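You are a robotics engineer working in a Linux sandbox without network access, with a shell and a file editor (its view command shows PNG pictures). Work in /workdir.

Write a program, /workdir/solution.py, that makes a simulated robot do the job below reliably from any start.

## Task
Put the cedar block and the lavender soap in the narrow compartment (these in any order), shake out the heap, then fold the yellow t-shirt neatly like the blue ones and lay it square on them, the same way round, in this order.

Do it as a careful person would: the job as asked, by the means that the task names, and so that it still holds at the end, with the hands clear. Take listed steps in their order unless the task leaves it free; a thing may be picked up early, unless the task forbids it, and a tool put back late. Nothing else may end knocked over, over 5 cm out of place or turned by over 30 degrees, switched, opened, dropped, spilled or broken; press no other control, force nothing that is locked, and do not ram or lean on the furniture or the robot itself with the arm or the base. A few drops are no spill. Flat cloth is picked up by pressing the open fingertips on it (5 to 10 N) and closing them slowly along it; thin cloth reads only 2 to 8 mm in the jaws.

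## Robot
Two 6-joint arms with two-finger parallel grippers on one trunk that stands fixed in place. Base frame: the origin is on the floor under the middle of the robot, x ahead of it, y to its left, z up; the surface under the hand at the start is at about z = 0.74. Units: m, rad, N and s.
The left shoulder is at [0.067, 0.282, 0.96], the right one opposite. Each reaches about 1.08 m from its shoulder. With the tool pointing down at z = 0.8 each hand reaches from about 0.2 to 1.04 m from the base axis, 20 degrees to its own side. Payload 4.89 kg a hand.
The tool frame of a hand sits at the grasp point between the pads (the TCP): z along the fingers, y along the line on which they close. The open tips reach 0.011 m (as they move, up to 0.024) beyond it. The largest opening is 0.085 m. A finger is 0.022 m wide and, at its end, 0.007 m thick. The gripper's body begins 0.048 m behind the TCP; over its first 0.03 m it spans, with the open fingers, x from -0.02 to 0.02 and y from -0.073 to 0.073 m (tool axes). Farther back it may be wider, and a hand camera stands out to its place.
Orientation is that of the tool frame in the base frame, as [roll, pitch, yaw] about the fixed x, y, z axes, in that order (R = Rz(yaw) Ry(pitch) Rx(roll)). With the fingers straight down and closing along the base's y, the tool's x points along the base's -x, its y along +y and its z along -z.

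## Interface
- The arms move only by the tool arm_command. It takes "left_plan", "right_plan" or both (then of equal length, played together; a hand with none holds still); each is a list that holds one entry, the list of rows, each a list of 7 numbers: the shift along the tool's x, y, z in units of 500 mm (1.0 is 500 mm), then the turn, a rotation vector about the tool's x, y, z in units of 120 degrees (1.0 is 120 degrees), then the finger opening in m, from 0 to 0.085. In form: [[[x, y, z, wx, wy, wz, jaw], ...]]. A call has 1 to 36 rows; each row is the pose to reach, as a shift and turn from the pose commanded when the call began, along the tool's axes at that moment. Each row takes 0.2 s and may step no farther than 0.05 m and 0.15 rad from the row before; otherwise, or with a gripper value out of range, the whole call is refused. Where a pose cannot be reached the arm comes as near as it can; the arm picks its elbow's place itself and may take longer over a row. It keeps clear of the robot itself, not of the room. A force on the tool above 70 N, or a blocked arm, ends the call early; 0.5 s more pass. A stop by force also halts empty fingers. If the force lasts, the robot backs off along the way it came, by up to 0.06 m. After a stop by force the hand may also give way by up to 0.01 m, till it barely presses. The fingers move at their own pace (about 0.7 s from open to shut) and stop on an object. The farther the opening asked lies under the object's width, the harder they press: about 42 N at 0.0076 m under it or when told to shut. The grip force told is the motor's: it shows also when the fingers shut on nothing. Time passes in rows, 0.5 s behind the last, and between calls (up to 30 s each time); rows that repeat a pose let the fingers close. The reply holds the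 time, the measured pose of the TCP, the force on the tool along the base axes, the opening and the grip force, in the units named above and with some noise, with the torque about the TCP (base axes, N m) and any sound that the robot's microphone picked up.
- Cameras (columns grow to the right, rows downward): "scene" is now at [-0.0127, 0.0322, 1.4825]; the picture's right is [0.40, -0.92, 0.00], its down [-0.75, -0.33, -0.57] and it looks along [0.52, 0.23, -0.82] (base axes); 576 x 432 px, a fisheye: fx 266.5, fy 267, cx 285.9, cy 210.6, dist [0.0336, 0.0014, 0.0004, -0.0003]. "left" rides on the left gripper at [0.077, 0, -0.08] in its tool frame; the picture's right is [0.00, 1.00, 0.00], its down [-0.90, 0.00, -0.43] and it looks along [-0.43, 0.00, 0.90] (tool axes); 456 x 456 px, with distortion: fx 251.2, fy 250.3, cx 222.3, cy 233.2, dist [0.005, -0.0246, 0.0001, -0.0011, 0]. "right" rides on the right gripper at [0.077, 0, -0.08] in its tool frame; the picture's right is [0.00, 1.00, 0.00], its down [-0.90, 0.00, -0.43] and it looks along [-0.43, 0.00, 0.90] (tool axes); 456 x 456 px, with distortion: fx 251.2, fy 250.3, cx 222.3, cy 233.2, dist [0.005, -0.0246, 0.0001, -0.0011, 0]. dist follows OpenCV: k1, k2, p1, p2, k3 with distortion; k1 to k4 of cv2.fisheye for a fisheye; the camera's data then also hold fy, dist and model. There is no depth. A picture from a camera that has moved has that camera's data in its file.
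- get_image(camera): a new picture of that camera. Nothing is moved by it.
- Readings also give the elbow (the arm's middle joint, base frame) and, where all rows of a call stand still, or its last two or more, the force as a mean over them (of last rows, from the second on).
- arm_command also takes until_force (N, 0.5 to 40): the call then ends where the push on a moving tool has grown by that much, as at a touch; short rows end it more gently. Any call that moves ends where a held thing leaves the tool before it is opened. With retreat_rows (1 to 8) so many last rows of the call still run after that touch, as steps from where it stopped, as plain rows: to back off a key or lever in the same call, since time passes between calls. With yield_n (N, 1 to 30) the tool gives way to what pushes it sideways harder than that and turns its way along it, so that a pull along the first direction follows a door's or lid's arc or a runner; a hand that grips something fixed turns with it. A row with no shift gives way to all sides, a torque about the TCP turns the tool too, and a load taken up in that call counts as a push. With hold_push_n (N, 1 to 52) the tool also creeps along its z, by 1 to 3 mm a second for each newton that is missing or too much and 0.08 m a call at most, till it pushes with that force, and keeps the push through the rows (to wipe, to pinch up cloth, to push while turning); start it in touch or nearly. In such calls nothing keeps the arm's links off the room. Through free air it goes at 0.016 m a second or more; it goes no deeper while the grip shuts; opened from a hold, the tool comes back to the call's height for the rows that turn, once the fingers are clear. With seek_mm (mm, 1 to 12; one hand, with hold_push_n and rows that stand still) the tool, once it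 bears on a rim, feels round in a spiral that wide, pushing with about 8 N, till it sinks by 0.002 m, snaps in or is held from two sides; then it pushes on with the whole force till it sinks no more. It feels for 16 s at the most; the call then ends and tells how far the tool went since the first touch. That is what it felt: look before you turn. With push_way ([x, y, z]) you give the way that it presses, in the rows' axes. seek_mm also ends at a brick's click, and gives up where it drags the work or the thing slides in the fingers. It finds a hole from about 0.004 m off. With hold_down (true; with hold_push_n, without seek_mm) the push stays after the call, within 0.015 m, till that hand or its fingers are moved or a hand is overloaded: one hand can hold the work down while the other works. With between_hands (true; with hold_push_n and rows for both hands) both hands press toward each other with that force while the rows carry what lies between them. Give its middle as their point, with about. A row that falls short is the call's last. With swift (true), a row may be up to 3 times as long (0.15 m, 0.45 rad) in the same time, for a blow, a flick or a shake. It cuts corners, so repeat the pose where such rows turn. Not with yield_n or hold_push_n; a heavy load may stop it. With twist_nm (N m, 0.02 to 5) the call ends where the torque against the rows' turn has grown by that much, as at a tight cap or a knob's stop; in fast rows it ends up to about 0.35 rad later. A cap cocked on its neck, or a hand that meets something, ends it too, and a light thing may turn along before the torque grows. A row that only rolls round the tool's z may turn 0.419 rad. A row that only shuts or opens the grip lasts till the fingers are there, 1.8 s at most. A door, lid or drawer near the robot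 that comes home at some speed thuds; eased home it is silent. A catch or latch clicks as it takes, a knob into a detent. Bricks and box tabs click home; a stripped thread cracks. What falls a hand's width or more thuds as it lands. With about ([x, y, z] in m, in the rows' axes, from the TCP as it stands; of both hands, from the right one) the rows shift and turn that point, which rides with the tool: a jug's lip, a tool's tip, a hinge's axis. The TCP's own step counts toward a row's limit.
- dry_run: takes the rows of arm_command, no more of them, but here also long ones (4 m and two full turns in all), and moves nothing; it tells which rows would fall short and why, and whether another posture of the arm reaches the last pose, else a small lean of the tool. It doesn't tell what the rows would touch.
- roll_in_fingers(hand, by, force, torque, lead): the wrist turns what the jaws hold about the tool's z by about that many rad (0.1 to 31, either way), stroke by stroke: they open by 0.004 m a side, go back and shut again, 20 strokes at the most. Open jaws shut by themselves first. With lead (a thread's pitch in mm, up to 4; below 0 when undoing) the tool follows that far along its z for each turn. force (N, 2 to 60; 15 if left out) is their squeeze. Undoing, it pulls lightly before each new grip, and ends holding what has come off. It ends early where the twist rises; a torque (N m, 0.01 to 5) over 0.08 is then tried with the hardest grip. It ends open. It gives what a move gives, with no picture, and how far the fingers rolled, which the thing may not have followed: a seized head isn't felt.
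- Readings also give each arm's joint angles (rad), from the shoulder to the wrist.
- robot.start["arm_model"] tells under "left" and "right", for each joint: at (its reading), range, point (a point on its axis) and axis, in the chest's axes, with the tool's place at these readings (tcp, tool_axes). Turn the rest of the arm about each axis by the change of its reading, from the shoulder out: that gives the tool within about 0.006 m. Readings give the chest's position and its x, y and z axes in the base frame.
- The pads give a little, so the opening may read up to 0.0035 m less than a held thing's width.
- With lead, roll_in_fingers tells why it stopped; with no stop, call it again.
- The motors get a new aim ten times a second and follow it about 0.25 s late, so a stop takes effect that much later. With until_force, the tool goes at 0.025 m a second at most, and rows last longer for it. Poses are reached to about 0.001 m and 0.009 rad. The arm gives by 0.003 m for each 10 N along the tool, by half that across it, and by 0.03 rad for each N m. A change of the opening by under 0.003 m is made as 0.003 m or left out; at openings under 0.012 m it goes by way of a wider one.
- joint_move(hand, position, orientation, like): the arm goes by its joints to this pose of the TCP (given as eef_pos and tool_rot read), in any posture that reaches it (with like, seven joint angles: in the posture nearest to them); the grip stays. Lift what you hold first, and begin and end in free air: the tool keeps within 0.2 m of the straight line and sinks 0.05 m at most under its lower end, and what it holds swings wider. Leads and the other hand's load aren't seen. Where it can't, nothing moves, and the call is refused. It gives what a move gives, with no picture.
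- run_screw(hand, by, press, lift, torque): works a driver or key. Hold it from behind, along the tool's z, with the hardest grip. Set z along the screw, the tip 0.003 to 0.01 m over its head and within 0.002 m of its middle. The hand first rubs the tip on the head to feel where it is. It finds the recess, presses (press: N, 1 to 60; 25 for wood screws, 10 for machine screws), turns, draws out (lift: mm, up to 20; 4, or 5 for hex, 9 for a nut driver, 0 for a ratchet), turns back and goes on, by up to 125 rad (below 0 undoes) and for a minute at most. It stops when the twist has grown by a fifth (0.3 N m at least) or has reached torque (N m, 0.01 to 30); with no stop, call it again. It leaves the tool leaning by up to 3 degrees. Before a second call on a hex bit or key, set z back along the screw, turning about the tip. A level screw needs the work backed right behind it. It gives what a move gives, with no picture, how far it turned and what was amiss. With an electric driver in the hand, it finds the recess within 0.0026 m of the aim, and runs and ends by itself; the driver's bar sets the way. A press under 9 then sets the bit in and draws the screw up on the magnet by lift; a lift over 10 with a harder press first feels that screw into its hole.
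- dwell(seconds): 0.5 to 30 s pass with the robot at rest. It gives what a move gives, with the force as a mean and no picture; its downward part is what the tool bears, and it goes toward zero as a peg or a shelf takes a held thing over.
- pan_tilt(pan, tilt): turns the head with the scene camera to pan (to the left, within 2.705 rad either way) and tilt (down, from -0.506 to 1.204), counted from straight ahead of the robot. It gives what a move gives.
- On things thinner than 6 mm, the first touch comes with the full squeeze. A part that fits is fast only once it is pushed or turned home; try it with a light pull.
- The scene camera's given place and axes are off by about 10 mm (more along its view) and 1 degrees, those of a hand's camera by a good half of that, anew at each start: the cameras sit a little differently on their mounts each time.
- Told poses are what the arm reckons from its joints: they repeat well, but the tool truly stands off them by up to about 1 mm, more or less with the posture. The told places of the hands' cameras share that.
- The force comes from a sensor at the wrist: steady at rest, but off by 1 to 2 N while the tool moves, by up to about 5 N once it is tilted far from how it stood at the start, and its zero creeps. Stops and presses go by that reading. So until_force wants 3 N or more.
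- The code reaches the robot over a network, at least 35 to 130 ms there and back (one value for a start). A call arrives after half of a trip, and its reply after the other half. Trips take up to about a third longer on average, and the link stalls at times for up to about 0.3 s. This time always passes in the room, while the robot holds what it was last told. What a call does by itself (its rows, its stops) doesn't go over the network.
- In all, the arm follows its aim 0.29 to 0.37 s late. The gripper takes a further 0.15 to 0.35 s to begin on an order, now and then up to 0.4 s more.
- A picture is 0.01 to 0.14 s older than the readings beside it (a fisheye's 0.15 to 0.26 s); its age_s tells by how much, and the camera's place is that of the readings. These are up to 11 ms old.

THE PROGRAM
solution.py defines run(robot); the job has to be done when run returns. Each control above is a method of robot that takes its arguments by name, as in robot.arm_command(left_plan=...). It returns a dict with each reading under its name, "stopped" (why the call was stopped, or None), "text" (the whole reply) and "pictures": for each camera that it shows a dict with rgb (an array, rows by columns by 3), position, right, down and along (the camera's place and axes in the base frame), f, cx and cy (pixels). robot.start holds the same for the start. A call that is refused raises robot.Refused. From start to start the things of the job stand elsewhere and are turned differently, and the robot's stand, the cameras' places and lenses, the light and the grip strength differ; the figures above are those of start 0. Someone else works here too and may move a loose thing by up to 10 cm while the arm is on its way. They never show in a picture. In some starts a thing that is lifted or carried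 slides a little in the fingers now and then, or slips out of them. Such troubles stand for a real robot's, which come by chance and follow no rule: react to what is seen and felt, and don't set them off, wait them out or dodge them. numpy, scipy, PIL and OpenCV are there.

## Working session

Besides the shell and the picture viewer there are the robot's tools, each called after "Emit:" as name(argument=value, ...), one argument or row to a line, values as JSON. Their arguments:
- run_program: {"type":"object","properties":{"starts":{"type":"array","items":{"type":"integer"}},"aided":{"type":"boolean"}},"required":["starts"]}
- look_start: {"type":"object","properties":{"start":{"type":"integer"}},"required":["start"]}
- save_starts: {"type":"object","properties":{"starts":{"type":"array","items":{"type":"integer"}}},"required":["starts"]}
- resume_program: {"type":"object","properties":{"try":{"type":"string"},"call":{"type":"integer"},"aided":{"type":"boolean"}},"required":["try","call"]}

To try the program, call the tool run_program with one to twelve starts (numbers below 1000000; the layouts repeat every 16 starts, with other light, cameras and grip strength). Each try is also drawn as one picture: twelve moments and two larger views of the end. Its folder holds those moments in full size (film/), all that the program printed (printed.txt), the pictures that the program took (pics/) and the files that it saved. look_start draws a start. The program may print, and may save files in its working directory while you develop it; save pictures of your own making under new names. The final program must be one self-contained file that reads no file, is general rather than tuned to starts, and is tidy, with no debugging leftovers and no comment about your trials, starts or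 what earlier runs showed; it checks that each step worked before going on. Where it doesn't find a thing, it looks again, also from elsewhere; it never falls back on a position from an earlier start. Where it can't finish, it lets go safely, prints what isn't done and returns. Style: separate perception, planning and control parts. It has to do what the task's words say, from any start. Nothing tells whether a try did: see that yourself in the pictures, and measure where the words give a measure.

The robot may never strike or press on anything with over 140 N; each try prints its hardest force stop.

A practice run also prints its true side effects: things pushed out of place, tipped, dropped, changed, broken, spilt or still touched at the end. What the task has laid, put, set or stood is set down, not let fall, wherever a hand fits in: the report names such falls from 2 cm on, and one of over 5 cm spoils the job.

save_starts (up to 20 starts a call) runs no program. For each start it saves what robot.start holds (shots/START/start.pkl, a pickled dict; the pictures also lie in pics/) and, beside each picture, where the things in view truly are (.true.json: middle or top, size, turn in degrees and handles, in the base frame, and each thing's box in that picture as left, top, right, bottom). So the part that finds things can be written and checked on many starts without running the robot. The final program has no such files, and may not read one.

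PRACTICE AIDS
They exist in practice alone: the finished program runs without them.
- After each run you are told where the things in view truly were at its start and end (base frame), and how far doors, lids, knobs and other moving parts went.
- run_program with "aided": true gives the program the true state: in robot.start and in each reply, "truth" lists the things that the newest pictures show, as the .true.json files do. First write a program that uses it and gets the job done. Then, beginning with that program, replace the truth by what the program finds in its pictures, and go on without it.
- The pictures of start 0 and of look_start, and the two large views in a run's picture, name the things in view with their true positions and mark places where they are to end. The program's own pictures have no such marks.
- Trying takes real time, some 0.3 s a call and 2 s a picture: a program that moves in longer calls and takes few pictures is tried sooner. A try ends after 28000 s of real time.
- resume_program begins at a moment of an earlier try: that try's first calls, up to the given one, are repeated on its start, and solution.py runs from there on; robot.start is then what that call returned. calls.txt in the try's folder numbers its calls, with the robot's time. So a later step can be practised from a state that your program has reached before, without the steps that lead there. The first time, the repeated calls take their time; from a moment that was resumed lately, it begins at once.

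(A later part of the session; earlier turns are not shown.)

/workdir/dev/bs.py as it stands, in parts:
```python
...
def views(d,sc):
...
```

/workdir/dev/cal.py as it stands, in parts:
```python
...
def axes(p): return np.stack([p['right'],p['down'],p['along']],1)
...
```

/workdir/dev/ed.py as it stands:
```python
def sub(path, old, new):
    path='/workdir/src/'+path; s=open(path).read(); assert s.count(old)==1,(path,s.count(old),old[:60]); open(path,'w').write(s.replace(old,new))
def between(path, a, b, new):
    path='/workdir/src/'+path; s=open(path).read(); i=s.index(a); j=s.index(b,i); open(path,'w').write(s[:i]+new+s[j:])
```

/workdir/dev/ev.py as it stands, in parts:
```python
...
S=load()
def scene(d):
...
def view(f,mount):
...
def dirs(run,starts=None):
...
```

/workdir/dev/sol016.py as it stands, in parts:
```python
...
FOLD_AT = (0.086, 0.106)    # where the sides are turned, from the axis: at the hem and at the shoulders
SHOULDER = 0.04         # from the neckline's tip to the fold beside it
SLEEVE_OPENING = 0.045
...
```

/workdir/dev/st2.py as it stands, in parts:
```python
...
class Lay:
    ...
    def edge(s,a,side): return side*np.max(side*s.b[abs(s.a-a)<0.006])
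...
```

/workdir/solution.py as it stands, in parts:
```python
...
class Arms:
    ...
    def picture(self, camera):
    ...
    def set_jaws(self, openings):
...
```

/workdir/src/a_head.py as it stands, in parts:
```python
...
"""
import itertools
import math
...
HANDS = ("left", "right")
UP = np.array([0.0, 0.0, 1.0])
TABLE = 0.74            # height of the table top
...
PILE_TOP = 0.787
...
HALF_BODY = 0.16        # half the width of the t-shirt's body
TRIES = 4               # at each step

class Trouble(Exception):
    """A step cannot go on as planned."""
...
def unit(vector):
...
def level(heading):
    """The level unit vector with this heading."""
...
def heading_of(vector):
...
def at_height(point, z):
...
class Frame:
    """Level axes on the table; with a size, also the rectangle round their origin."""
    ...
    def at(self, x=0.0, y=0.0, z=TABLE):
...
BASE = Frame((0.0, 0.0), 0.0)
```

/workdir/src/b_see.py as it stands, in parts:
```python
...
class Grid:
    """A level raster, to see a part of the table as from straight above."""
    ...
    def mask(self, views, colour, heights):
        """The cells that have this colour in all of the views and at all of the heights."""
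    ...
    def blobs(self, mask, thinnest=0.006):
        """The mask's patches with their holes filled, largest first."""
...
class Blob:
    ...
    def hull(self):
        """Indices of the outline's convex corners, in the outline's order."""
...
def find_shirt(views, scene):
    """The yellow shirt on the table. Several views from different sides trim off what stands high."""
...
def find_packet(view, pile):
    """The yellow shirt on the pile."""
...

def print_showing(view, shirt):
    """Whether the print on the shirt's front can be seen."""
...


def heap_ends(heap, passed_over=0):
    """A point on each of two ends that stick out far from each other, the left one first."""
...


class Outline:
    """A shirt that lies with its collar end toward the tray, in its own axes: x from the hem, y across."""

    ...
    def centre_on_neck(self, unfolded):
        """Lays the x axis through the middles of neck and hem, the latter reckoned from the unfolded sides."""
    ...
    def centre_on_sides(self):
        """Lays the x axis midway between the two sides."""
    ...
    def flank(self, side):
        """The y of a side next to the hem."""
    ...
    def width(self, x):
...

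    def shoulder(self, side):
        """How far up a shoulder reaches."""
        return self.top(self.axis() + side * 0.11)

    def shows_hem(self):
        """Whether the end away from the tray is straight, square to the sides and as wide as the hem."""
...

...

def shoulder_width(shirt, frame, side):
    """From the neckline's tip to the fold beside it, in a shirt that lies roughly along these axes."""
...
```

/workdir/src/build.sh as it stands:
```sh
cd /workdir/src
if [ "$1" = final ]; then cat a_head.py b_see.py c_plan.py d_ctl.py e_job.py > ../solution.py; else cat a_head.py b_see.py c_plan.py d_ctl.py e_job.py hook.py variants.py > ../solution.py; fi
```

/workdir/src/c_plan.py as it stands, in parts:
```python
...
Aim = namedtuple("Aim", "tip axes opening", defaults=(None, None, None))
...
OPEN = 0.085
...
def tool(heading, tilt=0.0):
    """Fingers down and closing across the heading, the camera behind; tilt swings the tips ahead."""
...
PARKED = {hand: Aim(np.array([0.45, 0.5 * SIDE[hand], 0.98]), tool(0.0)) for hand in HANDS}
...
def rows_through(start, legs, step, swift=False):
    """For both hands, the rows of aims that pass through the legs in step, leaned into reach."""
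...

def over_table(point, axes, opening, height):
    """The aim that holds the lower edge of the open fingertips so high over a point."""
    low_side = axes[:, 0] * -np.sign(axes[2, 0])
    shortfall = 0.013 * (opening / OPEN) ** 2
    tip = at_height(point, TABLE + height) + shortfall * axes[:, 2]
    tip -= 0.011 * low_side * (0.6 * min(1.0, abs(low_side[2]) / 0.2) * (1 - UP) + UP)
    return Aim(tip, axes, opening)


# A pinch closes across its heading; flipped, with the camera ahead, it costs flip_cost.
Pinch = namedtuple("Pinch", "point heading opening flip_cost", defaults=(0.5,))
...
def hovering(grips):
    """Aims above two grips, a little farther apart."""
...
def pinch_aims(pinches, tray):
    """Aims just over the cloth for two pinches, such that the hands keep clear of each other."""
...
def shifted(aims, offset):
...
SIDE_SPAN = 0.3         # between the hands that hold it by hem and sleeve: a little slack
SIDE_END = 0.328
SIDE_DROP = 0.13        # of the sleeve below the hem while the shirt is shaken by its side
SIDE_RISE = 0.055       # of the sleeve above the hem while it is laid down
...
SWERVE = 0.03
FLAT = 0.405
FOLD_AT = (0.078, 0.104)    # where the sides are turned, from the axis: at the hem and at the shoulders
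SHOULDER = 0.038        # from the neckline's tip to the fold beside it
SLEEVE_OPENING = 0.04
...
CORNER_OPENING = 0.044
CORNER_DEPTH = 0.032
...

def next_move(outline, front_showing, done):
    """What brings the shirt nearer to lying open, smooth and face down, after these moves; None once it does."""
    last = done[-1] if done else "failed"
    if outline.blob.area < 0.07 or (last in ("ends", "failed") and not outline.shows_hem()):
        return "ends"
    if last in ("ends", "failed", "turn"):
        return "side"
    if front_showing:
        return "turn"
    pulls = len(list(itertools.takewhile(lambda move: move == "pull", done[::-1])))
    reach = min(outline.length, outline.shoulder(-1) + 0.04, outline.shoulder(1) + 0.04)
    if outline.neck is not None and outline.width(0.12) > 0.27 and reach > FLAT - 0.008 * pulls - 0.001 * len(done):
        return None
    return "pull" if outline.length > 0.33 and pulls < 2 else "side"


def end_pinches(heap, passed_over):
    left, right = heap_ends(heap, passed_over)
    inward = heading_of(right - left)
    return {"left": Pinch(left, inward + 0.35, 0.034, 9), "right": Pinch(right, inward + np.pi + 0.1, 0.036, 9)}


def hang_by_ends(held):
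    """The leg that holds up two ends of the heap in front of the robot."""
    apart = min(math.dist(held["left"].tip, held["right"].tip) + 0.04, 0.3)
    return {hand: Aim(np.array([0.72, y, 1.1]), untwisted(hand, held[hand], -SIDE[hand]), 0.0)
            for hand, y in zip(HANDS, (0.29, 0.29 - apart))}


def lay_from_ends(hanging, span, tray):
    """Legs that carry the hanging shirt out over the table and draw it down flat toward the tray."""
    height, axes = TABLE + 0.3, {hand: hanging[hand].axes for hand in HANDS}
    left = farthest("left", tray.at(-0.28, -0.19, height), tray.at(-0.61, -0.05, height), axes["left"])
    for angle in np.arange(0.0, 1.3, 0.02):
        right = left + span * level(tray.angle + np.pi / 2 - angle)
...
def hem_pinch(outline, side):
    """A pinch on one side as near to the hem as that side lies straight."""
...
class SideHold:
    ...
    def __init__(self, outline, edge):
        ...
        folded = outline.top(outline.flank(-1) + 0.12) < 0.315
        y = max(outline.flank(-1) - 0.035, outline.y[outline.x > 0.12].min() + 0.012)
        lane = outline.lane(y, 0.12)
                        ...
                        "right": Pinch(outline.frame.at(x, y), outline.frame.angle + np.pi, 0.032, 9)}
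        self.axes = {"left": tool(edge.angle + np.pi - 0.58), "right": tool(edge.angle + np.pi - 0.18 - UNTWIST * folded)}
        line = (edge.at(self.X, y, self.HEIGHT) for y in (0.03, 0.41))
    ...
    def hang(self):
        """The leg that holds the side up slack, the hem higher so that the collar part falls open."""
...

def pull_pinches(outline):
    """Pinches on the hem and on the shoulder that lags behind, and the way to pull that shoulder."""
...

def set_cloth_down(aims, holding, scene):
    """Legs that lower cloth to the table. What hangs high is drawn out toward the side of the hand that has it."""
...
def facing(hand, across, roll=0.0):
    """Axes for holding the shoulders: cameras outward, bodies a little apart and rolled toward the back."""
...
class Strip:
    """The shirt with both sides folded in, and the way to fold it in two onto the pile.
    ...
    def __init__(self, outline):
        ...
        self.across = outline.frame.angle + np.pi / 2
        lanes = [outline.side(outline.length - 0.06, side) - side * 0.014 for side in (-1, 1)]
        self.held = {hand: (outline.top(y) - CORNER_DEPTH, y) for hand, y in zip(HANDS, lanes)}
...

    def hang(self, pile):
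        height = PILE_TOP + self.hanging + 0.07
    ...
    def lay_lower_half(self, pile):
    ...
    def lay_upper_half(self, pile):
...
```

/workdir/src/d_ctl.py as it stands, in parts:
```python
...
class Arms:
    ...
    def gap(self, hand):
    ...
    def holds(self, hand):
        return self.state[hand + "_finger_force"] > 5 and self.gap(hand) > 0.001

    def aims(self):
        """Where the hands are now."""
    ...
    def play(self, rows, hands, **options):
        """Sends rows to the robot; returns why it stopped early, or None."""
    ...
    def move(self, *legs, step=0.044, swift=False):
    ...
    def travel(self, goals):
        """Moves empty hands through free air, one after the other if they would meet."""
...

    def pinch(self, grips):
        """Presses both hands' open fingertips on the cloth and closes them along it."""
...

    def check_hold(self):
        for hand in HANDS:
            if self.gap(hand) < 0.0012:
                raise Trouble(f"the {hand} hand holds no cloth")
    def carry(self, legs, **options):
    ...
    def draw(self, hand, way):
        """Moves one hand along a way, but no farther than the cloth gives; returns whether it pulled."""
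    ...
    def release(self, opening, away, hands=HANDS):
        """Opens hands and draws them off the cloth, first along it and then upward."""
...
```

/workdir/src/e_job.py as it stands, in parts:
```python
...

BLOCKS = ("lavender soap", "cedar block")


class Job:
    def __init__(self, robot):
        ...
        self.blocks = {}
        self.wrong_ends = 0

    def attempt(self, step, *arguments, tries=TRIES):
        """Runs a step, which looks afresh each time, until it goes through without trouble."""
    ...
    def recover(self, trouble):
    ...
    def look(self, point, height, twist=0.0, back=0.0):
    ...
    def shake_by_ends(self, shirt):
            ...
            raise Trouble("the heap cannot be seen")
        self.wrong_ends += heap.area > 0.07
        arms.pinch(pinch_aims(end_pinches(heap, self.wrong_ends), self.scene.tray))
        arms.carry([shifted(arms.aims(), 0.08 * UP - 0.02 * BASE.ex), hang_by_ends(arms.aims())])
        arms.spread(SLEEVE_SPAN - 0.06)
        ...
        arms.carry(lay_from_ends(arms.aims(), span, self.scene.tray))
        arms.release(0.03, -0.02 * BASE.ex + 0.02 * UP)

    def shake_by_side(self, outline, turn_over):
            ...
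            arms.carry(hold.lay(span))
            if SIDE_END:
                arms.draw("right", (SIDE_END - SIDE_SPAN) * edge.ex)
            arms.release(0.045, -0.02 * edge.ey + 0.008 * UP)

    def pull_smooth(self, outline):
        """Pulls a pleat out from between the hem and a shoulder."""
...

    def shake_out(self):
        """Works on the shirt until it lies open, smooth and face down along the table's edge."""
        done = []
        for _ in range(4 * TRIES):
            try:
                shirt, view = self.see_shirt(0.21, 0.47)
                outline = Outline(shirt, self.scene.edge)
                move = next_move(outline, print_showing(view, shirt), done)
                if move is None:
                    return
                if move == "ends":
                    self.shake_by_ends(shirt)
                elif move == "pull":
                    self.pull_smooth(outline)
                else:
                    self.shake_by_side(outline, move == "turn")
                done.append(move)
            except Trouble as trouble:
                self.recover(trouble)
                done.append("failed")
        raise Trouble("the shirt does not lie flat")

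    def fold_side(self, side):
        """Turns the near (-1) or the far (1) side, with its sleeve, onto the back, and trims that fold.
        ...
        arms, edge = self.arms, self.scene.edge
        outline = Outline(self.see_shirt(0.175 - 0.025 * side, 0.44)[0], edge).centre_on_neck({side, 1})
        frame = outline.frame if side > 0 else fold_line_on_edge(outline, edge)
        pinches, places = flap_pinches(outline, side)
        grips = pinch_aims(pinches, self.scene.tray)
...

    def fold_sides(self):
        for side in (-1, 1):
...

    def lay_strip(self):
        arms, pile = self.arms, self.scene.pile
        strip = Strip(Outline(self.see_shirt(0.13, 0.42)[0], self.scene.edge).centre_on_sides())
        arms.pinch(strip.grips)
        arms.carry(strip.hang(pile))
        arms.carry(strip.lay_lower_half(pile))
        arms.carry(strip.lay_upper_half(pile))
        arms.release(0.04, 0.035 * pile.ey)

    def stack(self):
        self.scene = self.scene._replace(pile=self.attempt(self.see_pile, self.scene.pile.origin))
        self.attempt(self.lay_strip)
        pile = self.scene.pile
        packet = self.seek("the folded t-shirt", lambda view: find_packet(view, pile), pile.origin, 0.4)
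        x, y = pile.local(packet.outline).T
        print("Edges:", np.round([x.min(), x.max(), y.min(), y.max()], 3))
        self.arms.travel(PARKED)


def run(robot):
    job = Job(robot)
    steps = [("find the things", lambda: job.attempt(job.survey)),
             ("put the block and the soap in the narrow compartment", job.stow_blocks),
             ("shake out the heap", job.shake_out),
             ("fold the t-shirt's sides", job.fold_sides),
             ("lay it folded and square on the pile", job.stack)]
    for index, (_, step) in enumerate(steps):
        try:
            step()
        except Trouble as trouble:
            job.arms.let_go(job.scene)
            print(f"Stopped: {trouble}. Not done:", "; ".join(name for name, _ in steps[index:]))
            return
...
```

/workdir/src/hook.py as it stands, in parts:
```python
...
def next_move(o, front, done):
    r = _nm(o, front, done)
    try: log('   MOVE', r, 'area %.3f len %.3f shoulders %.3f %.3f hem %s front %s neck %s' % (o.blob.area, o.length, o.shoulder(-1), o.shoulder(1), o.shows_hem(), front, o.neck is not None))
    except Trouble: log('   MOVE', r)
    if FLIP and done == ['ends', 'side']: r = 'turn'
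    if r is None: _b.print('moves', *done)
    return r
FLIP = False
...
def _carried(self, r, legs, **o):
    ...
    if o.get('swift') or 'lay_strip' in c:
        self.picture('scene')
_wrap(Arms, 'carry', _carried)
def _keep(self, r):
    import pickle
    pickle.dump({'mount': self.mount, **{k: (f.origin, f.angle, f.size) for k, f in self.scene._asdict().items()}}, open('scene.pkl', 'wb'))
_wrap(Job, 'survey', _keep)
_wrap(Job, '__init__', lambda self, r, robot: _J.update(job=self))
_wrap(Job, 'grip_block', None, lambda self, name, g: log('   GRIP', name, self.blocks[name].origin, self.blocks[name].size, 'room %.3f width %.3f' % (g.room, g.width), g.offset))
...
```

View /workdir/pics/s.png

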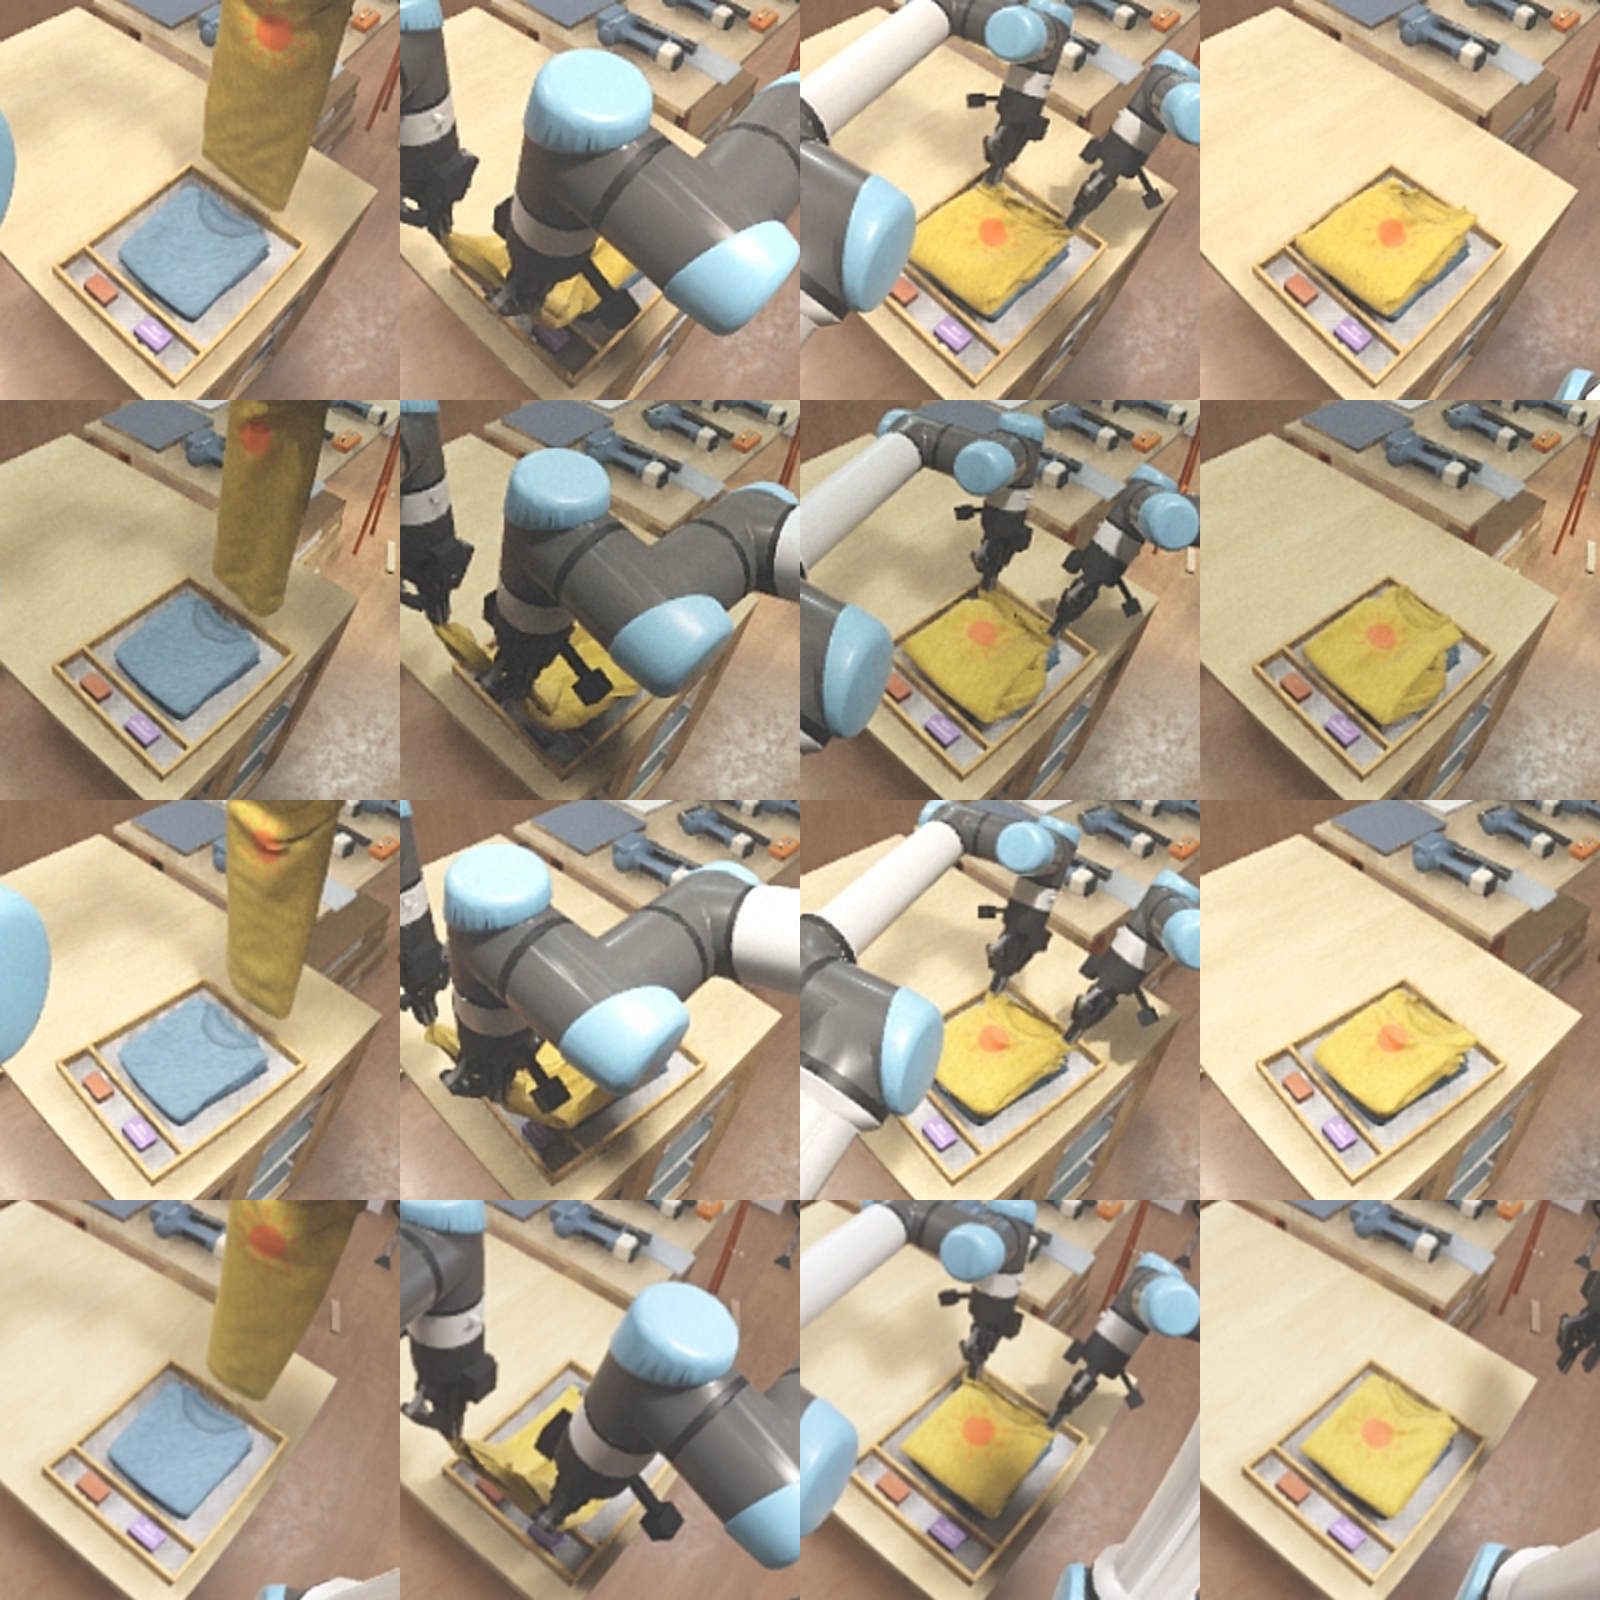

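```bash
cd /workdir/dev; cp ../solution.py sol017.py; cat > p18.py <<'EOF'
from ed import *
# ---- perception
between('b_see.py','def heap_ends(','class Outline:','''def far_ends(shirt):
    """Pairs of points on two ends that stick out far from each other, those most like the sleeves first."""
    pairs = []
    for pair in sorted(itertools.combinations(shirt.outline[shirt.hull()], 2), key=lambda pair: -math.dist(*pair)):
        if all(max(min(math.dist(tip, end) for end in other) for tip in pair) > 0.08 for other in pairs):
            pairs.append(pair)

    def local(tip, other):
        return Frame(tip, heading_of(other - tip)).local(shirt.cells).T

    def on_end(tip, other):
        depth, aside = local(tip, other)
        return shirt.cells[(np.abs(depth - 0.018) < 0.002) & (np.abs(aside) < 0.04)].mean(axis=0)

    if shirt.area > 0.11:       # lying open, it has most of its cloth on one side of the line through its sleeves
        pairs.sort(key=lambda pair: -abs(np.sign(local(*pair)[1]).mean()) * (math.dist(*pair) > 0.41))
    return [sorted([on_end(*pair), on_end(*pair[::-1])], key=lambda point: -point[1])
            for pair in pairs[:6] if math.dist(*pair) > 0.1]


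''')
sub('b_see.py','''    def shoulder(self, side):
        """How far up a shoulder reaches."""
        return self.top(self.axis() + side * 0.11)
''','''    def shortfall(self, side):
        """How much a half of the shirt is shorter than it would be without pleats."""
        lanes = side * np.array([0.052, 0.08, 0.11])
        return np.mean([full_length(y) - np.ptp(self.lane(self.axis() + y, -1.0)) for y in lanes])
''')
sub('b_see.py','class Outline:','''def full_length(y):
    """The length of the smooth shirt at this distance from its axis."""
    return SHIRT_LENGTH - np.interp(abs(y), (0, 0.052, 0.16), (0.012, 0, 0.05))


class Outline:''')
sub('a_head.py',"TRIES = 4 ","SHIRT_LENGTH = 0.42     # from its hem to the tips of its neckline\nTRIES = 4 ")
sub('b_see.py','''def shoulder_width(''','''def packet_faults(view, pile):
    """What keeps the yellow shirt on the pile from being neat, in words."""
    packet = find_packet(view, pile)
    if packet is None:
        return ["it is not on the pile"]
    points = pile.local(packet.outline)
    beyond = np.array([-points.min(axis=0), points.max(axis=0)]) - pile.size / 2
    spot = find_print(view, packet, PILE_TOP + 0.025)
    checks = {f"it sticks out by {beyond.max():.3f} m": beyond.max() > 0.019,
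              f"it ends {-beyond.min():.3f} m short of an edge": beyond.min() < -0.025,
              "it is not square": packet.area < 0.8 * np.ptp(points, axis=0).prod(),
              "its front is not in the middle on top": spot is None or abs(pile.local(spot)[0]) > 0.025}
    return [fault for fault, found in checks.items() if found]


def shoulder_width(''')
between('b_see.py','def print_showing(','def far_ends(','''def find_print(view, shirt, height=TABLE + 0.005):
    """The middle of the print on the shirt's front, if it can be seen."""
    grid = Grid(Frame(shirt.middle, 0.0), (-0.25, 0.25), (-0.25, 0.25))
    for spot in grid.blobs(grid.mask([view], "print", [height]), 0.01):
        if spot.area < 0.004 and np.linalg.norm(shirt.cells - spot.middle, axis=1).min() < 0.004:
            return spot.middle
    return None


''')
# ---- planning
between('c_plan.py','def over_table(','# A pinch closes','''def over_table(point, axes, opening, height):
    """The aim from which the lower edge of the open fingertips comes down on a point, along the fingers."""
    low_side = axes[:, 0] * -np.sign(axes[2, 0])
    shortfall = 0.013 * (opening / OPEN) ** 2
    tip = at_height(point, TABLE) + (shortfall + height / axes[2, 2]) * axes[:, 2]
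    tip -= 0.011 * low_side * (0.6 * min(1.0, abs(low_side[2]) / 0.2) * (1 - UP) + UP)
    return Aim(tip, axes, opening)


''')
sub('c_plan.py','''SIDE_END = 0.328
''','''SIDE_STRETCH = 0.028    # taken up again once it lies
''')
sub('c_plan.py','FLAT = 0.405\nFOLD_AT = (0.078, 0.104)','FLAT = 0.014\nFOLD_AT = (0.082, 0.106)')
sub('c_plan.py','SHOULDER = 0.038 ','SHOULDER = 0.04  ')
between('c_plan.py','def next_move(','def hang_by_ends(','''def next_move(outline, front_showing, done):
    """What brings the shirt nearer to lying open, smooth and face down after these moves; None once it does."""
    last = done[-1] if done else "failed"
    since = list(itertools.takewhile(lambda move: move != "ends", done[::-1]))
    if outline.blob.area < 0.07 or (last in ("ends", "failed") and not outline.shows_hem()):
        return "ends"
    again = "side" if since.count("side") < 3 else "ends"
    if last in ("ends", "failed", "turn"):
        return again
    if front_showing:
        return "turn"
    if outline.length < 0.33 or outline.width(0.12) < 0.275:
        return again
    strokes = since.index("side")
    worst = max(outline.shortfall(side) for side in (-1, 1))
    if outline.neck is not None and worst < FLAT + 0.004 * strokes + 0.001 * len(done):
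        return None
    return "stroke" if strokes < 3 else again


def end_grips(shirt, tried, tray):
    """Aims for two far ends of the shirt. Ends are passed over once they have been tried twice."""
    def times_tried(ends):
        return sum(all(math.dist(end[:2], old[:2]) < 0.06 for end, old in zip(ends, pair)) for pair in tried)

    for left, right in sorted(far_ends(shirt), key=lambda ends: times_tried(ends) // 2):
        inward = heading_of(right - left)
        with contextlib.suppress(Trouble):
            return pinch_aims({"left": Pinch(left, inward + 0.35, 0.034, 9),
                               "right": Pinch(right, inward + np.pi + 0.1, 0.036, 9)}, tray)
    raise Trouble("the hands cannot reach two ends of the shirt")


''')
sub('a_head.py','import itertools','import contextlib\nimport itertools')
between('c_plan.py','        y = max(outline.flank(-1) - 0.035','        self.axes = {"left": tool(edge.angle + np.pi - 0.58)','''        upper = edge.local(outline.blob.cells[outline.x > 0.17])
        cuff = upper[np.argmin(upper[:, 1])]
        y = cuff[1] + 0.025
        lane = upper[(np.abs(upper[:, 1] - y) < 0.003) & (np.abs(upper[:, 0] - cuff[0]) < 0.08), 0]
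        x = min(lane.min() + 0.013, lane.mean()) if folded else max(lane.max() - 0.013, lane.mean())
        self.pinches = {"left": hem_pinch(outline, -1),
                        "right": Pinch(edge.at(x, y), outline.frame.angle + np.pi, 0.032, 9)}
''')
between('c_plan.py','def pull_pinches(','def set_cloth_down(','''def smoothing_stroke(outline, edge):
    """Where to press on the hem and on the shoulder that lags behind, and how to slide them apart."""
    frame, axis = outline.frame, outline.axis()
    side = max((-1, 1), key=outline.shortfall)
    lanes = axis + side * np.arange(-0.04, 0.1, 0.004)
    tops = np.array([outline.lane(y).max() for y in lanes])
    hidden = np.cumsum(np.r_[np.zeros(3), tops[:-3] - tops[3:] > 0.018]) > 0      # past a step, the edge is a fold's
    y = lanes[np.argmax(np.where(hidden, -1, tops + 0.7 * side * (lanes - axis)))] - side * 0.008
    hem, top = outline.lane(axis + side * 0.08, -1.0).min(), outline.lane(y).max()
    presses = {"left": Pinch(frame.at(hem + 0.014, axis + side * 0.08), frame.angle + np.pi, 0.04),
               "right": Pinch(frame.at(top - 0.012, y), frame.angle + np.pi, 0.004, 9)}
    length = max(full_length(y - axis) - (top - hem), outline.shortfall(side) / 2) + OVERSHOOT
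    ahead = np.clip(-0.178 - edge.local(presses["right"].point)[0], 0, length)
    return presses, {"left": (ahead - length) * frame.ex, "right": ahead * frame.ex}


''')
sub('c_plan.py','FLAT = 0.014\n','FLAT = 0.014\nOVERSHOOT = 0.006\nSPREAD = 1.04\n')
between('c_plan.py','        lanes = [outline.side(outline.length - 0.06, side)','    def hang(self, pile):','''        lanes = np.array([outline.side(outline.length - 0.06, side) - side * 0.014 for side in (-1, 1)])
        tops = np.array([outline.top(y) for y in lanes]) - CORNER_DEPTH
        self.grips = {hand: over_table(self.frame.at(x + CORNER_OPENING / 2, y), facing(hand, self.across),
                                       CORNER_OPENING, 0.009) for hand, x, y in zip(HANDS, tops, lanes)}
        # Hanging pulls out the wrinkles that shorten the strip and that make part of the corners' difference.
        self.hanging = tops.mean() + SHIRT_LENGTH - outline.length
        self.held = dict(zip(HANDS, zip((tops - tops.mean()) / 2, SPREAD * lanes)))

    def hold(self, middle, across, upright=1.0, roll=0.0):
        """The leg that holds the corners square about a point, the cloth hanging (1) or lying (0)."""
        along = unit(upright * UP + (1 - upright) * level(across + np.pi / 2))
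        return {hand: Aim(middle + x * along + y * level(across), facing(hand, across, roll))
                for hand, (x, y) in self.held.items()}

''')
# ---- control
sub('d_ctl.py','return self.state[hand + "_finger_force"] > 5 and self.gap(hand) > 0.001','return self.gap(hand) > 0.0012 and self.opening[hand] < max(self.gap(hand) - 0.006, 0.001)')
between('d_ctl.py','    def pinch(self','    def check_hold(','''    def push_through(self, rows, force):
        stopped = self.play(rows, HANDS, hold_push_n=force)
        if stopped:
            raise Trouble(stopped)

    def press(self, aims, force):
        """Brings both hands' fingertips down on the cloth."""
        self.travel(hovering(aims))
        self.move(shifted(aims, 0.05 * UP), aims)
        self.push_through([self.aims()] * 6, force)

    def pinch(self, grips):
        """Presses both hands' open fingertips on the cloth and closes them along it."""
        self.press(grips, 7)
        self.push_through([{hand: aim._replace(opening=0.0) for hand, aim in self.aims().items()}], 7)
        self.check_hold()

    def stroke(self, aims, ways):
        """Presses both hands' fingertips on the cloth, slides them along it and lifts them."""
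        self.press(aims, 5)
        now = self.aims()
        rows = rows_through(now, [{hand: Aim(now[hand].tip + ways[hand]) for hand in HANDS}], 0.008)
        self.push_through(rows + rows[-1:], 5)
        self.move(shifted(self.aims(), 0.1 * UP))

''')
sub('d_ctl.py','''            if self.gap(hand) < 0.0012:''','''            if not self.holds(hand):''')
# ---- job
sub('e_job.py','self.wrong_ends = 0','self.tried_ends = []')
sub('e_job.py','''        self.wrong_ends += heap.area > 0.07
        arms.pinch(pinch_aims(end_pinches(heap, self.wrong_ends), self.scene.tray))
''','''        grips = end_grips(heap, self.tried_ends, self.scene.tray)
        self.tried_ends.append([grips[hand].tip for hand in HANDS])
        arms.pinch(grips)
''')
sub('e_job.py','''        arms.release(0.03, -0.02 * BASE.ex + 0.02 * UP)
''','''        self.tried_ends.append([arms.aims()[hand].tip for hand in HANDS])
        arms.release(0.03, -0.02 * BASE.ex + 0.02 * UP)
''')
sub('e_job.py','''            if SIDE_END:
                arms.draw("right", (SIDE_END - SIDE_SPAN) * edge.ex)
''','''            arms.draw("right", SIDE_STRETCH * edge.ex)
''')
between('e_job.py','    def pull_smooth(','    def shake_out(','''    def stroke_smooth(self, outline):
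        """Strokes a pleat out from between the hem and a shoulder."""
        presses, ways = smoothing_stroke(outline, self.scene.edge)
        self.arms.stroke(pinch_aims(presses, self.scene.tray), ways)

''')
sub('e_job.py','print_showing(view, shirt), done)','find_print(view, shirt) is not None, done)')
sub('e_job.py','''"pull":
                    self.pull_smooth''','''"stroke":
                    self.stroke_smooth''')
sub('e_job.py','for _ in range(4 * TRIES):','for _ in range(5 * TRIES):')
between('e_job.py','        packet = self.seek("the folded','def run(robot):','''        view = self.look(pile.origin, 0.4)
        x, y = pile.local(find_packet(view, pile).outline).T
        print("Edges:", np.round([x.min(), x.max(), y.min(), y.max()], 3))
        faults = packet_faults(view, pile)
        self.arms.travel(PARKED)
        if faults:
            raise Trouble(" and ".join(faults))


''')
sub('hook.py',"""shoulders %.3f %.3f hem %s front %s neck %s' % (o.blob.area, o.length, o.shoulder(-1), o.shoulder(1),""","""short %.3f %.3f hem %s front %s neck %s' % (o.blob.area, o.length, o.shortfall(-1), o.shortfall(1),""")
EOF
python p18.py; cd ../src; cat > variants.py <<'EOF'
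L=dict(SIDE_DROP=0.07, SIDE_RISE=0.07); F=dict(FLAT=0.004); O=dict(OVERSHOOT=0.014)
VARIANTS = {0: F, 1: {**L, **F}, 2: {**F, **O}, 3: L, 4: {}, 5: {**L, **O}, 6: L, 7: F, 8: {**L, **F, **O}, 9: {}, 10: L, 11: O, 12: L, 13: {**L, **F}, 14: {}, 15: {**L, **F}}
EOF
bash build.sh; cd ../dev; cat mock2.py; cat > prof.py <<'EOF'
from bs import *
for run in sys.argv[1].split(','):
  for s,d in dirs(run):
    m,sc=scene(d); hi=views(d,sc)
    for i,f in enumerate(hi):
        sh=S.find_shirt([view(f,m)],sc)
        if sh is None: continue
        o=S.Outline(sh,sc.edge)
        if o.length<0.33 or o.width(.12)<.275: continue
        p,w=S.smoothing_stroke(o,sc.edge)
        print(s,i,'short %.3f %.3f'%(o.shortfall(-1),o.shortfall(1)),'neck',o.neck is not None,'w %.3f'%o.width(.12), np.round(o.frame.local(p['right'].point)-[0,o.axis()],3), [round(float(w[h]@o.frame.ex),3) for h in S.HANDS])
EOF
python prof.py 017
```

```text
"""kinematic stand-in that replays real pictures, chosen by the calling step"""
import sys,glob,pickle,json,os,traceback,time,numpy as np
sys.path.insert(0,'/workdir/dev')
from scipy.spatial.transform import Rotation as Rot
import lib0,geo
os.makedirs('/tmp/mock',exist_ok=True); os.chdir('/tmp/mock')
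class Mock:
    class Refused(Exception): pass
    def __init__(s,k,ns):
        s.k=k; s.ns=ns; s.start=pickle.load(open(f'/workdir/shots/{k}/start.pkl','rb'))
        s.start['truth']=json.load(open(f'/workdir/shots/{k}/pics/000_scene.true.json'))['things']
        s.st=dict(s.start); s.n=0; s.sv=[geo.loadpic(f) for f in sorted(glob.glob(f'/workdir/runs/012_start{k+16}/pics/*_left.png'))]
        s.start['pictures']['left']=s.sv[0]; s.i=0; s.c=0
        s.cl={k:geo.loadpic(f'/workdir/runs/015_start65/pics/{n}_left.png') for k,n in dict(B='081',flat='099',half='113',strip='127',end='149').items()}
        s.sc=pickle.load(open('/workdir/runs/015_start65/scene.pkl','rb'))
    def moved(s,p,name='edge'):
        o1,a1,_=s.sc[name]; J=s.ns['_J']['job']; e=getattr(J.scene,name); R=Rot.from_euler('z',e.angle-a1).as_matrix()
        v=s.ns['View'](p,s.sc['mount']); ax=R@v.axes@Rot.from_rotvec(-J.mount[3:]).as_matrix()
        return {**p,'position':e.origin+R@(v.position-o1)-ax@J.mount[:3],'right':ax[:,0],'down':ax[:,1],'along':ax[:,2]}
    def arm_command(s,**k):
        s.n+=1; where=[f.name for f in traceback.extract_stack() if hasattr(s.ns['Job'],f.name) or f.name=='run'][-1]
        for h in ('left','right'):
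            if h+'_plan' not in k: continue
            rows=k[h+'_plan'][0]; assert 1<=len(rows)<=36; json.dumps(k)
            p0=np.array(s.st[h+'_eef_pos']); R0=Rot.from_euler('xyz',s.st[h+'_tool_rot']).as_matrix(); pp,RR=p0,R0
            m=3 if k.get('swift') else 1; worst=0; j=0; low=9
            for r in rows:
                p=p0+R0@np.array(r[:3])*0.5; R=R0@Rot.from_rotvec(np.array(r[3:6])*np.radians(120)).as_matrix()
                assert np.linalg.norm(p-pp)<=0.05*m+1e-9 and Rot.from_matrix(RR.T@R).magnitude()<=0.15*m+1e-9 and 0<=r[6]<=0.085,(where,h,r)
                st,j6,_=lib0.posture(h,p,R); worst=max(worst,st); j=max(j,abs(j6)); pp,RR=p,R; low=min(low,(p+R@[0.077,0,-0.088])[2])
            if worst>0.814 or j>2.95 or low<0.772: print('  !!',where,h,'reach %.3f j6 %.2f cam %.3f'%(worst,j,low))
            s.st[h+'_eef_pos']=list(pp); s.st[h+'_tool_rot']=list(Rot.from_matrix(RR).as_euler('xyz'))
            s.st[h+'_finger_gap']=max(0.003,rows[-1][6]) if not(where=='grip_block' and rows[-1][6]<0.04 and len(rows)==1) else rows[-1][6]+0.015
            s.st[h+'_finger_force']=40*(rows[-1][6]<0.001)
        s.st['clock']+=0.2*len(rows)+0.5
        return dict(s.st)
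    def get_image(s,camera):
        st=[f.name for f in traceback.extract_stack()]; J=s.ns['_J']['job']
        if camera!='left': p=s.start['pictures'][camera]
        elif 'see_pile' in st or sys._getframe(4).f_locals.get('what')=='the tray': p=s.sv[4]
        elif 'survey' in st and 'seek' in st: p=s.sv[1]
        elif 'survey' in st: s.i+=1; p=s.sv[s.i]
        elif 'grip_block' in st: p={**s.sv[6],'rgb':s.sv[6]['rgb']*0}
        elif 'stow_blocks' in st: p=s.sv[6]
        elif 'shake_by_ends' in st: s.c+=1; p=s.sv[7+s.c%2]
        elif 'shake_out' in st:
            s.m=getattr(s,'m',-1)+1; p=s.sv[7] if s.m==0 else s.moved(s.cl[['B','flat','flat','flat','flat','flat','flat','flat'][min(s.m-1,7)]])
        elif 'fold_side' in st:
            s.f=getattr(s,'f',-1)+1; p=s.moved(s.cl[['flat','half','half','strip'][min(s.f,3)]])
        elif 'lay_strip' in st: p=s.moved(s.cl['strip'])
        else: p=s.moved(s.cl['end'],'pile')
        return {**s.st,'pictures':{camera:p}}
    def pan_tilt(s,pan,tilt): return dict(s.st)
for k in map(int,sys.argv[1:]):
    ns={}; exec(open('/workdir/solution.py').read(),ns); ns['VARIANTS']={k:dict(FLIP=True,FLAT=0.42)}; t=time.time()
    if os.path.exists('log.txt'): os.remove('log.txt')
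    mb=ns['Job'].measure_block; done={}
    sd=ns['Job'].set_block_down
    def setd(j,name,grip,place):
        r=sd(j,name,grip,place); done[name]=ns['Frame'](place.origin,place.angle,(0.05,0.033)); return r
    def meas(j,name):
        b=mb(j,name); j.blocks.update(done); return j.blocks[name]
    ns['Job'].set_block_down=setd; ns['Job'].measure_block=meas
    m=Mock(k,ns); print('==',k); ns['run'](m); print('  clock',round(m.st['clock']),'calls',m.n,'cpu',round(time.time()-t))
    os.system(f"cp log.txt log{k}.txt; grep -E 'Trace|Error' log.txt")
96 2 short 0.021 -0.002 neck True w 0.307 [ 0.374 -0.088] [-0.005, 0.022]
97 2 short 0.070 0.058 neck True w 0.318 [ 0.329 -0.088] [-0.018, 0.052]
97 3 short 0.031 -0.004 neck True w 0.278 [ 0.389 -0.048] [-0.006, 0.022]
97 5 short 0.016 0.000 neck True w 0.308 [ 0.376 -0.088] [0.0, 0.02]
97 6 short -0.007 0.003 neck True w 0.279 [0.393 0.088] [0.0, 0.009]
98 2 short 0.024 -0.004 neck True w 0.312 [ 0.371 -0.088] [-0.001, 0.026]
99 2 short 0.015 -0.000 neck True w 0.311 [ 0.375 -0.088] [0.0, 0.024]
99 5 short 0.023 0.008 neck True w 0.284 [ 0.375 -0.088] [-0.003, 0.018]
99 8 short 0.018 0.007 neck True w 0.291 [ 0.372 -0.088] [0.0, 0.025]
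99 11 short 0.013 0.004 neck True w 0.305 [ 0.377 -0.088] [0.0, 0.021]
101 2 short 0.059 0.019 neck False w 0.317 [ 0.337 -0.088] [-0.024, 0.038]
101 3 short 0.017 0.000 neck False w 0.281 [ 0.38  -0.088] [-0.0, 0.021]
101 5 short 0.007 0.001 neck True w 0.307 [ 0.387 -0.088] [0.0, 0.011]
102 2 short 0.042 0.054 neck True w 0.308 [0.342 0.088] [0.0, 0.055]
102 3 short 0.068 0.038 neck False w 0.312 [ 0.353 -0.088] [0.0, 0.077]
102 4 short 0.011 0.009 neck True w 0.296 [ 0.382 -0.088] [0.0, 0.015]
102 5 short 0.036 -0.004 neck True w 0.291 [ 0.397 -0.036] [0.0, 0.024]
102 6 short 0.028 0.034 neck True w 0.292 [0.359 0.088] [0.0, 0.039]
104 2 short 0.017 0.001 neck True w 0.299 [ 0.378 -0.088] [-0.009, 0.014]
105 2 short 0.046 0.004 neck False w 0.318 [ 0.349 -0.088] [0.0, 0.054]
105 3 short 0.014 -0.000 neck True w 0.280 [ 0.386 -0.088] [0.0, 0.019]
107 2 short 0.009 -0.005 neck True w 0.305 [ 0.385 -0.088] [0.0, 0.015]
109 2 short 0.059 0.073 neck True w 0.308 [0.337 0.088] [0.0, 0.061]
109 3 short 0.008 0.026 neck True w 0.283 [0.418 0.012] [0.0, 0.019]
111 2 short 0.019 -0.005 neck True w 0.322 [ 0.373 -0.088] [0.0, 0.028]
```

```bash
cd /workdir/dev; cat > p18b.py <<'EOF'
from ed import *
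sub('b_see.py','''    def shows_hem(self):''','''    def expect(self, narrowest, widest):
        """Makes sure that the shirt lies at its full length, and that its body is of such a width."""
        widths = [self.width(x) for x in (0.1, 0.16, 0.22)]
        if self.length < SHIRT_LENGTH - 0.04 or min(widths) < narrowest or np.median(widths) > widest:
            raise Trouble("the shirt does not lie as it should for the next fold")
        return self

    def shows_hem(self):''')
sub('e_job.py','self.tried_ends = []','self.moves = []\n        self.tried_ends = []')
between('e_job.py','    def shake_out(','    def fold_side(','''    def shake_out(self):
        """Works on the shirt until it lies open, smooth and face down along the table's edge."""
        self.moves.append("failed")
        while len(self.moves) < MOST_MOVES:
            try:
                shirt, view = self.see_shirt(0.21, 0.47)
                outline = Outline(shirt, self.scene.edge)
                move = next_move(outline, find_print(view, shirt) is not None, self.moves)
                if move is None:
                    return
                if move == "ends":
                    self.shake_by_ends(shirt)
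                elif move == "stroke":
                    self.stroke_smooth(outline)
                else:
                    self.shake_by_side(outline, move == "turn")
                self.moves.append(move)
            except Trouble as trouble:
                self.recover(trouble)
                self.moves.append("failed")
        raise Trouble("the shirt does not come to lie flat")

''')
sub('e_job.py','BLOCKS = ("lavender soap", "cedar block")\n','BLOCKS = ("lavender soap", "cedar block")\nMOST_MOVES = 30         # to get the shirt flat\n')
sub('e_job.py','''        outline = Outline(self.see_shirt(0.175 - 0.025 * side, 0.44)[0], edge).centre_on_neck({side, 1})
''','''        outline = Outline(self.see_shirt(0.175 - 0.025 * side, 0.44)[0], edge)
        outline.expect(*((0.26, 0.35) if side < 0 else (0.19, 0.285))).centre_on_neck({side, 1})
''')
between('e_job.py','    def fold_sides(','def run(robot):','''    def lay_strip(self):
        """Folds the shirt in two onto the pile."""
        self.scene = self.scene._replace(pile=self.see_pile(self.scene.pile.origin))
        arms, pile = self.arms, self.scene.pile
        outline = Outline(self.see_shirt(0.13, 0.42)[0], self.scene.edge)
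        strip = Strip(outline.expect(0.11, 0.22).centre_on_sides())
        arms.pinch(strip.grips)
        arms.carry(strip.hang(pile))
        arms.carry(strip.lay_lower_half(pile))
        arms.carry(strip.lay_upper_half(pile))
        arms.release(0.04, 0.035 * pile.ey)

    def fold_shirt(self):
        self.shake_out()
        for side in (-1, 1):
            self.attempt(self.fold_side, side, tries=3)
        self.attempt(self.lay_strip, tries=3)

    def stack(self):
        """Folds the shirt onto the pile, from the start again if it comes apart, and measures how it lies."""
        self.attempt(self.fold_shirt)
        pile = self.scene.pile
        view = self.look(pile.origin, 0.4)
        x, y = pile.local(find_packet(view, pile).outline).T
        print("Edges:", np.round([x.min(), x.max(), y.min(), y.max()], 3))
        faults = packet_faults(view, pile)
        self.arms.travel(PARKED)
        if faults:
            raise Trouble(" and ".join(faults))


''')
sub('e_job.py','''             ("shake out the heap", job.shake_out),
             ("fold the t-shirt's sides", job.fold_sides),
             ("lay it folded and square on the pile", job.stack)]''','''             ("shake out the t-shirt, fold it neatly and lay it square on the pile", job.stack)]''')
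sub('c_plan.py','''    last = done[-1] if done else "failed"
''','''    last = done[-1]
''')
sub('hook.py',"if FLIP and done == ['ends', 'side']","if FLIP and done[1:] == ['ends', 'side']")
sub('hook.py',"_b.print('moves', *done)","_b.print('moves', *done[1:])")
EOF
python p18b.py; cd ../src; bash build.sh; cd ../dev; sed -i 's/dict(FLIP=True,FLAT=0.42)/dict(FLAT=-0.008)/' mock2.py; (python mock2.py 4 13 0 & python mock2.py 8 9 6; wait) 2>&1 | cut -c1-200
```

```text
== 8
moves ends side stroke stroke stroke side stroke stroke stroke side stroke stroke stroke
excess -0.004
excess -0.015
Edges: [-0.106  0.082 -0.116  0.108]
Done.
  clock 408 calls 183 cpu 14
Traceback (most recent call last):
  File "/workdir/dev/mock2.py", line 64, in <module>
    m=Mock(k,ns); print('==',k); ns['run'](m); print('  clock',round(m.st['clock']),'calls',m.n,'cpu',round(time.time()-t))
  File "/workdir/dev/mock2.py", line 13, in __init__
    s.start['pictures']['left']=s.sv[0]; s.i=0; s.c=0
                                ~~~~^^^
IndexError: list index out of range
== 4
moves ends side stroke stroke stroke side stroke stroke stroke side stroke stroke stroke
excess -0.004
excess -0.015
Edges: [-0.106  0.082 -0.116  0.108]
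Done.
  clock 394 calls 182 cpu 14
== 13
moves ends side stroke stroke stroke side stroke stroke stroke side stroke stroke stroke
excess 0.0
excess -0.015
Edges: [-0.106  0.082 -0.116  0.108]
Done.
  clock 417 calls 191 cpu 13
== 0
moves ends side stroke stroke stroke side stroke stroke stroke side stroke stroke stroke
excess -0.004
excess -0.015
Edges: [-0.106  0.082 -0.116  0.108]
Done.
  clock 375 calls 182 cpu 13
```

```bash
cd /workdir/dev; python - <<'EOF'
from ed import *
sub('hook.py','''        self.picture('scene')
_wrap(Arms, 'carry', _carried)''','''        self.picture('scene')
    global SLIP
    if SLIP and SLIP[0] in c:
        hand, SLIP = SLIP[1], None
        self.set_jaws({hand: 0.03}); self.move({hand: Aim(self.aims()[hand].tip + 0.03 * UP)}); self.set_jaws({hand: 0.0}); self.check_hold()
SLIP = None
_wrap(Arms, 'carry', _carried)''')
sub('variants.py','10: L,','10: dict(L, SLIP=("shake_by_ends", "right")),')
sub('variants.py','14: {},','14: dict(SLIP=("shake_by_side", "left")),')
EOF
cd ../src; bash build.sh; tail -3 ../solution.py
```

```text
    _J['job'].arms.picture('scene')
L=dict(SIDE_DROP=0.07, SIDE_RISE=0.07); F=dict(FLAT=0.004); O=dict(OVERSHOOT=0.014)
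VARIANTS = {0: F, 1: {**L, **F}, 2: {**F, **O}, 3: L, 4: {}, 5: {**L, **O}, 6: L, 7: F, 8: {**L, **F, **O}, 9: {}, 10: dict(L, SLIP=("shake_by_ends", "right")), 11: O, 12: L, 13: {**L, **F}, 14: dict(SLIP=("shake_by_side", "left")), 15: {**L, **F}}
```

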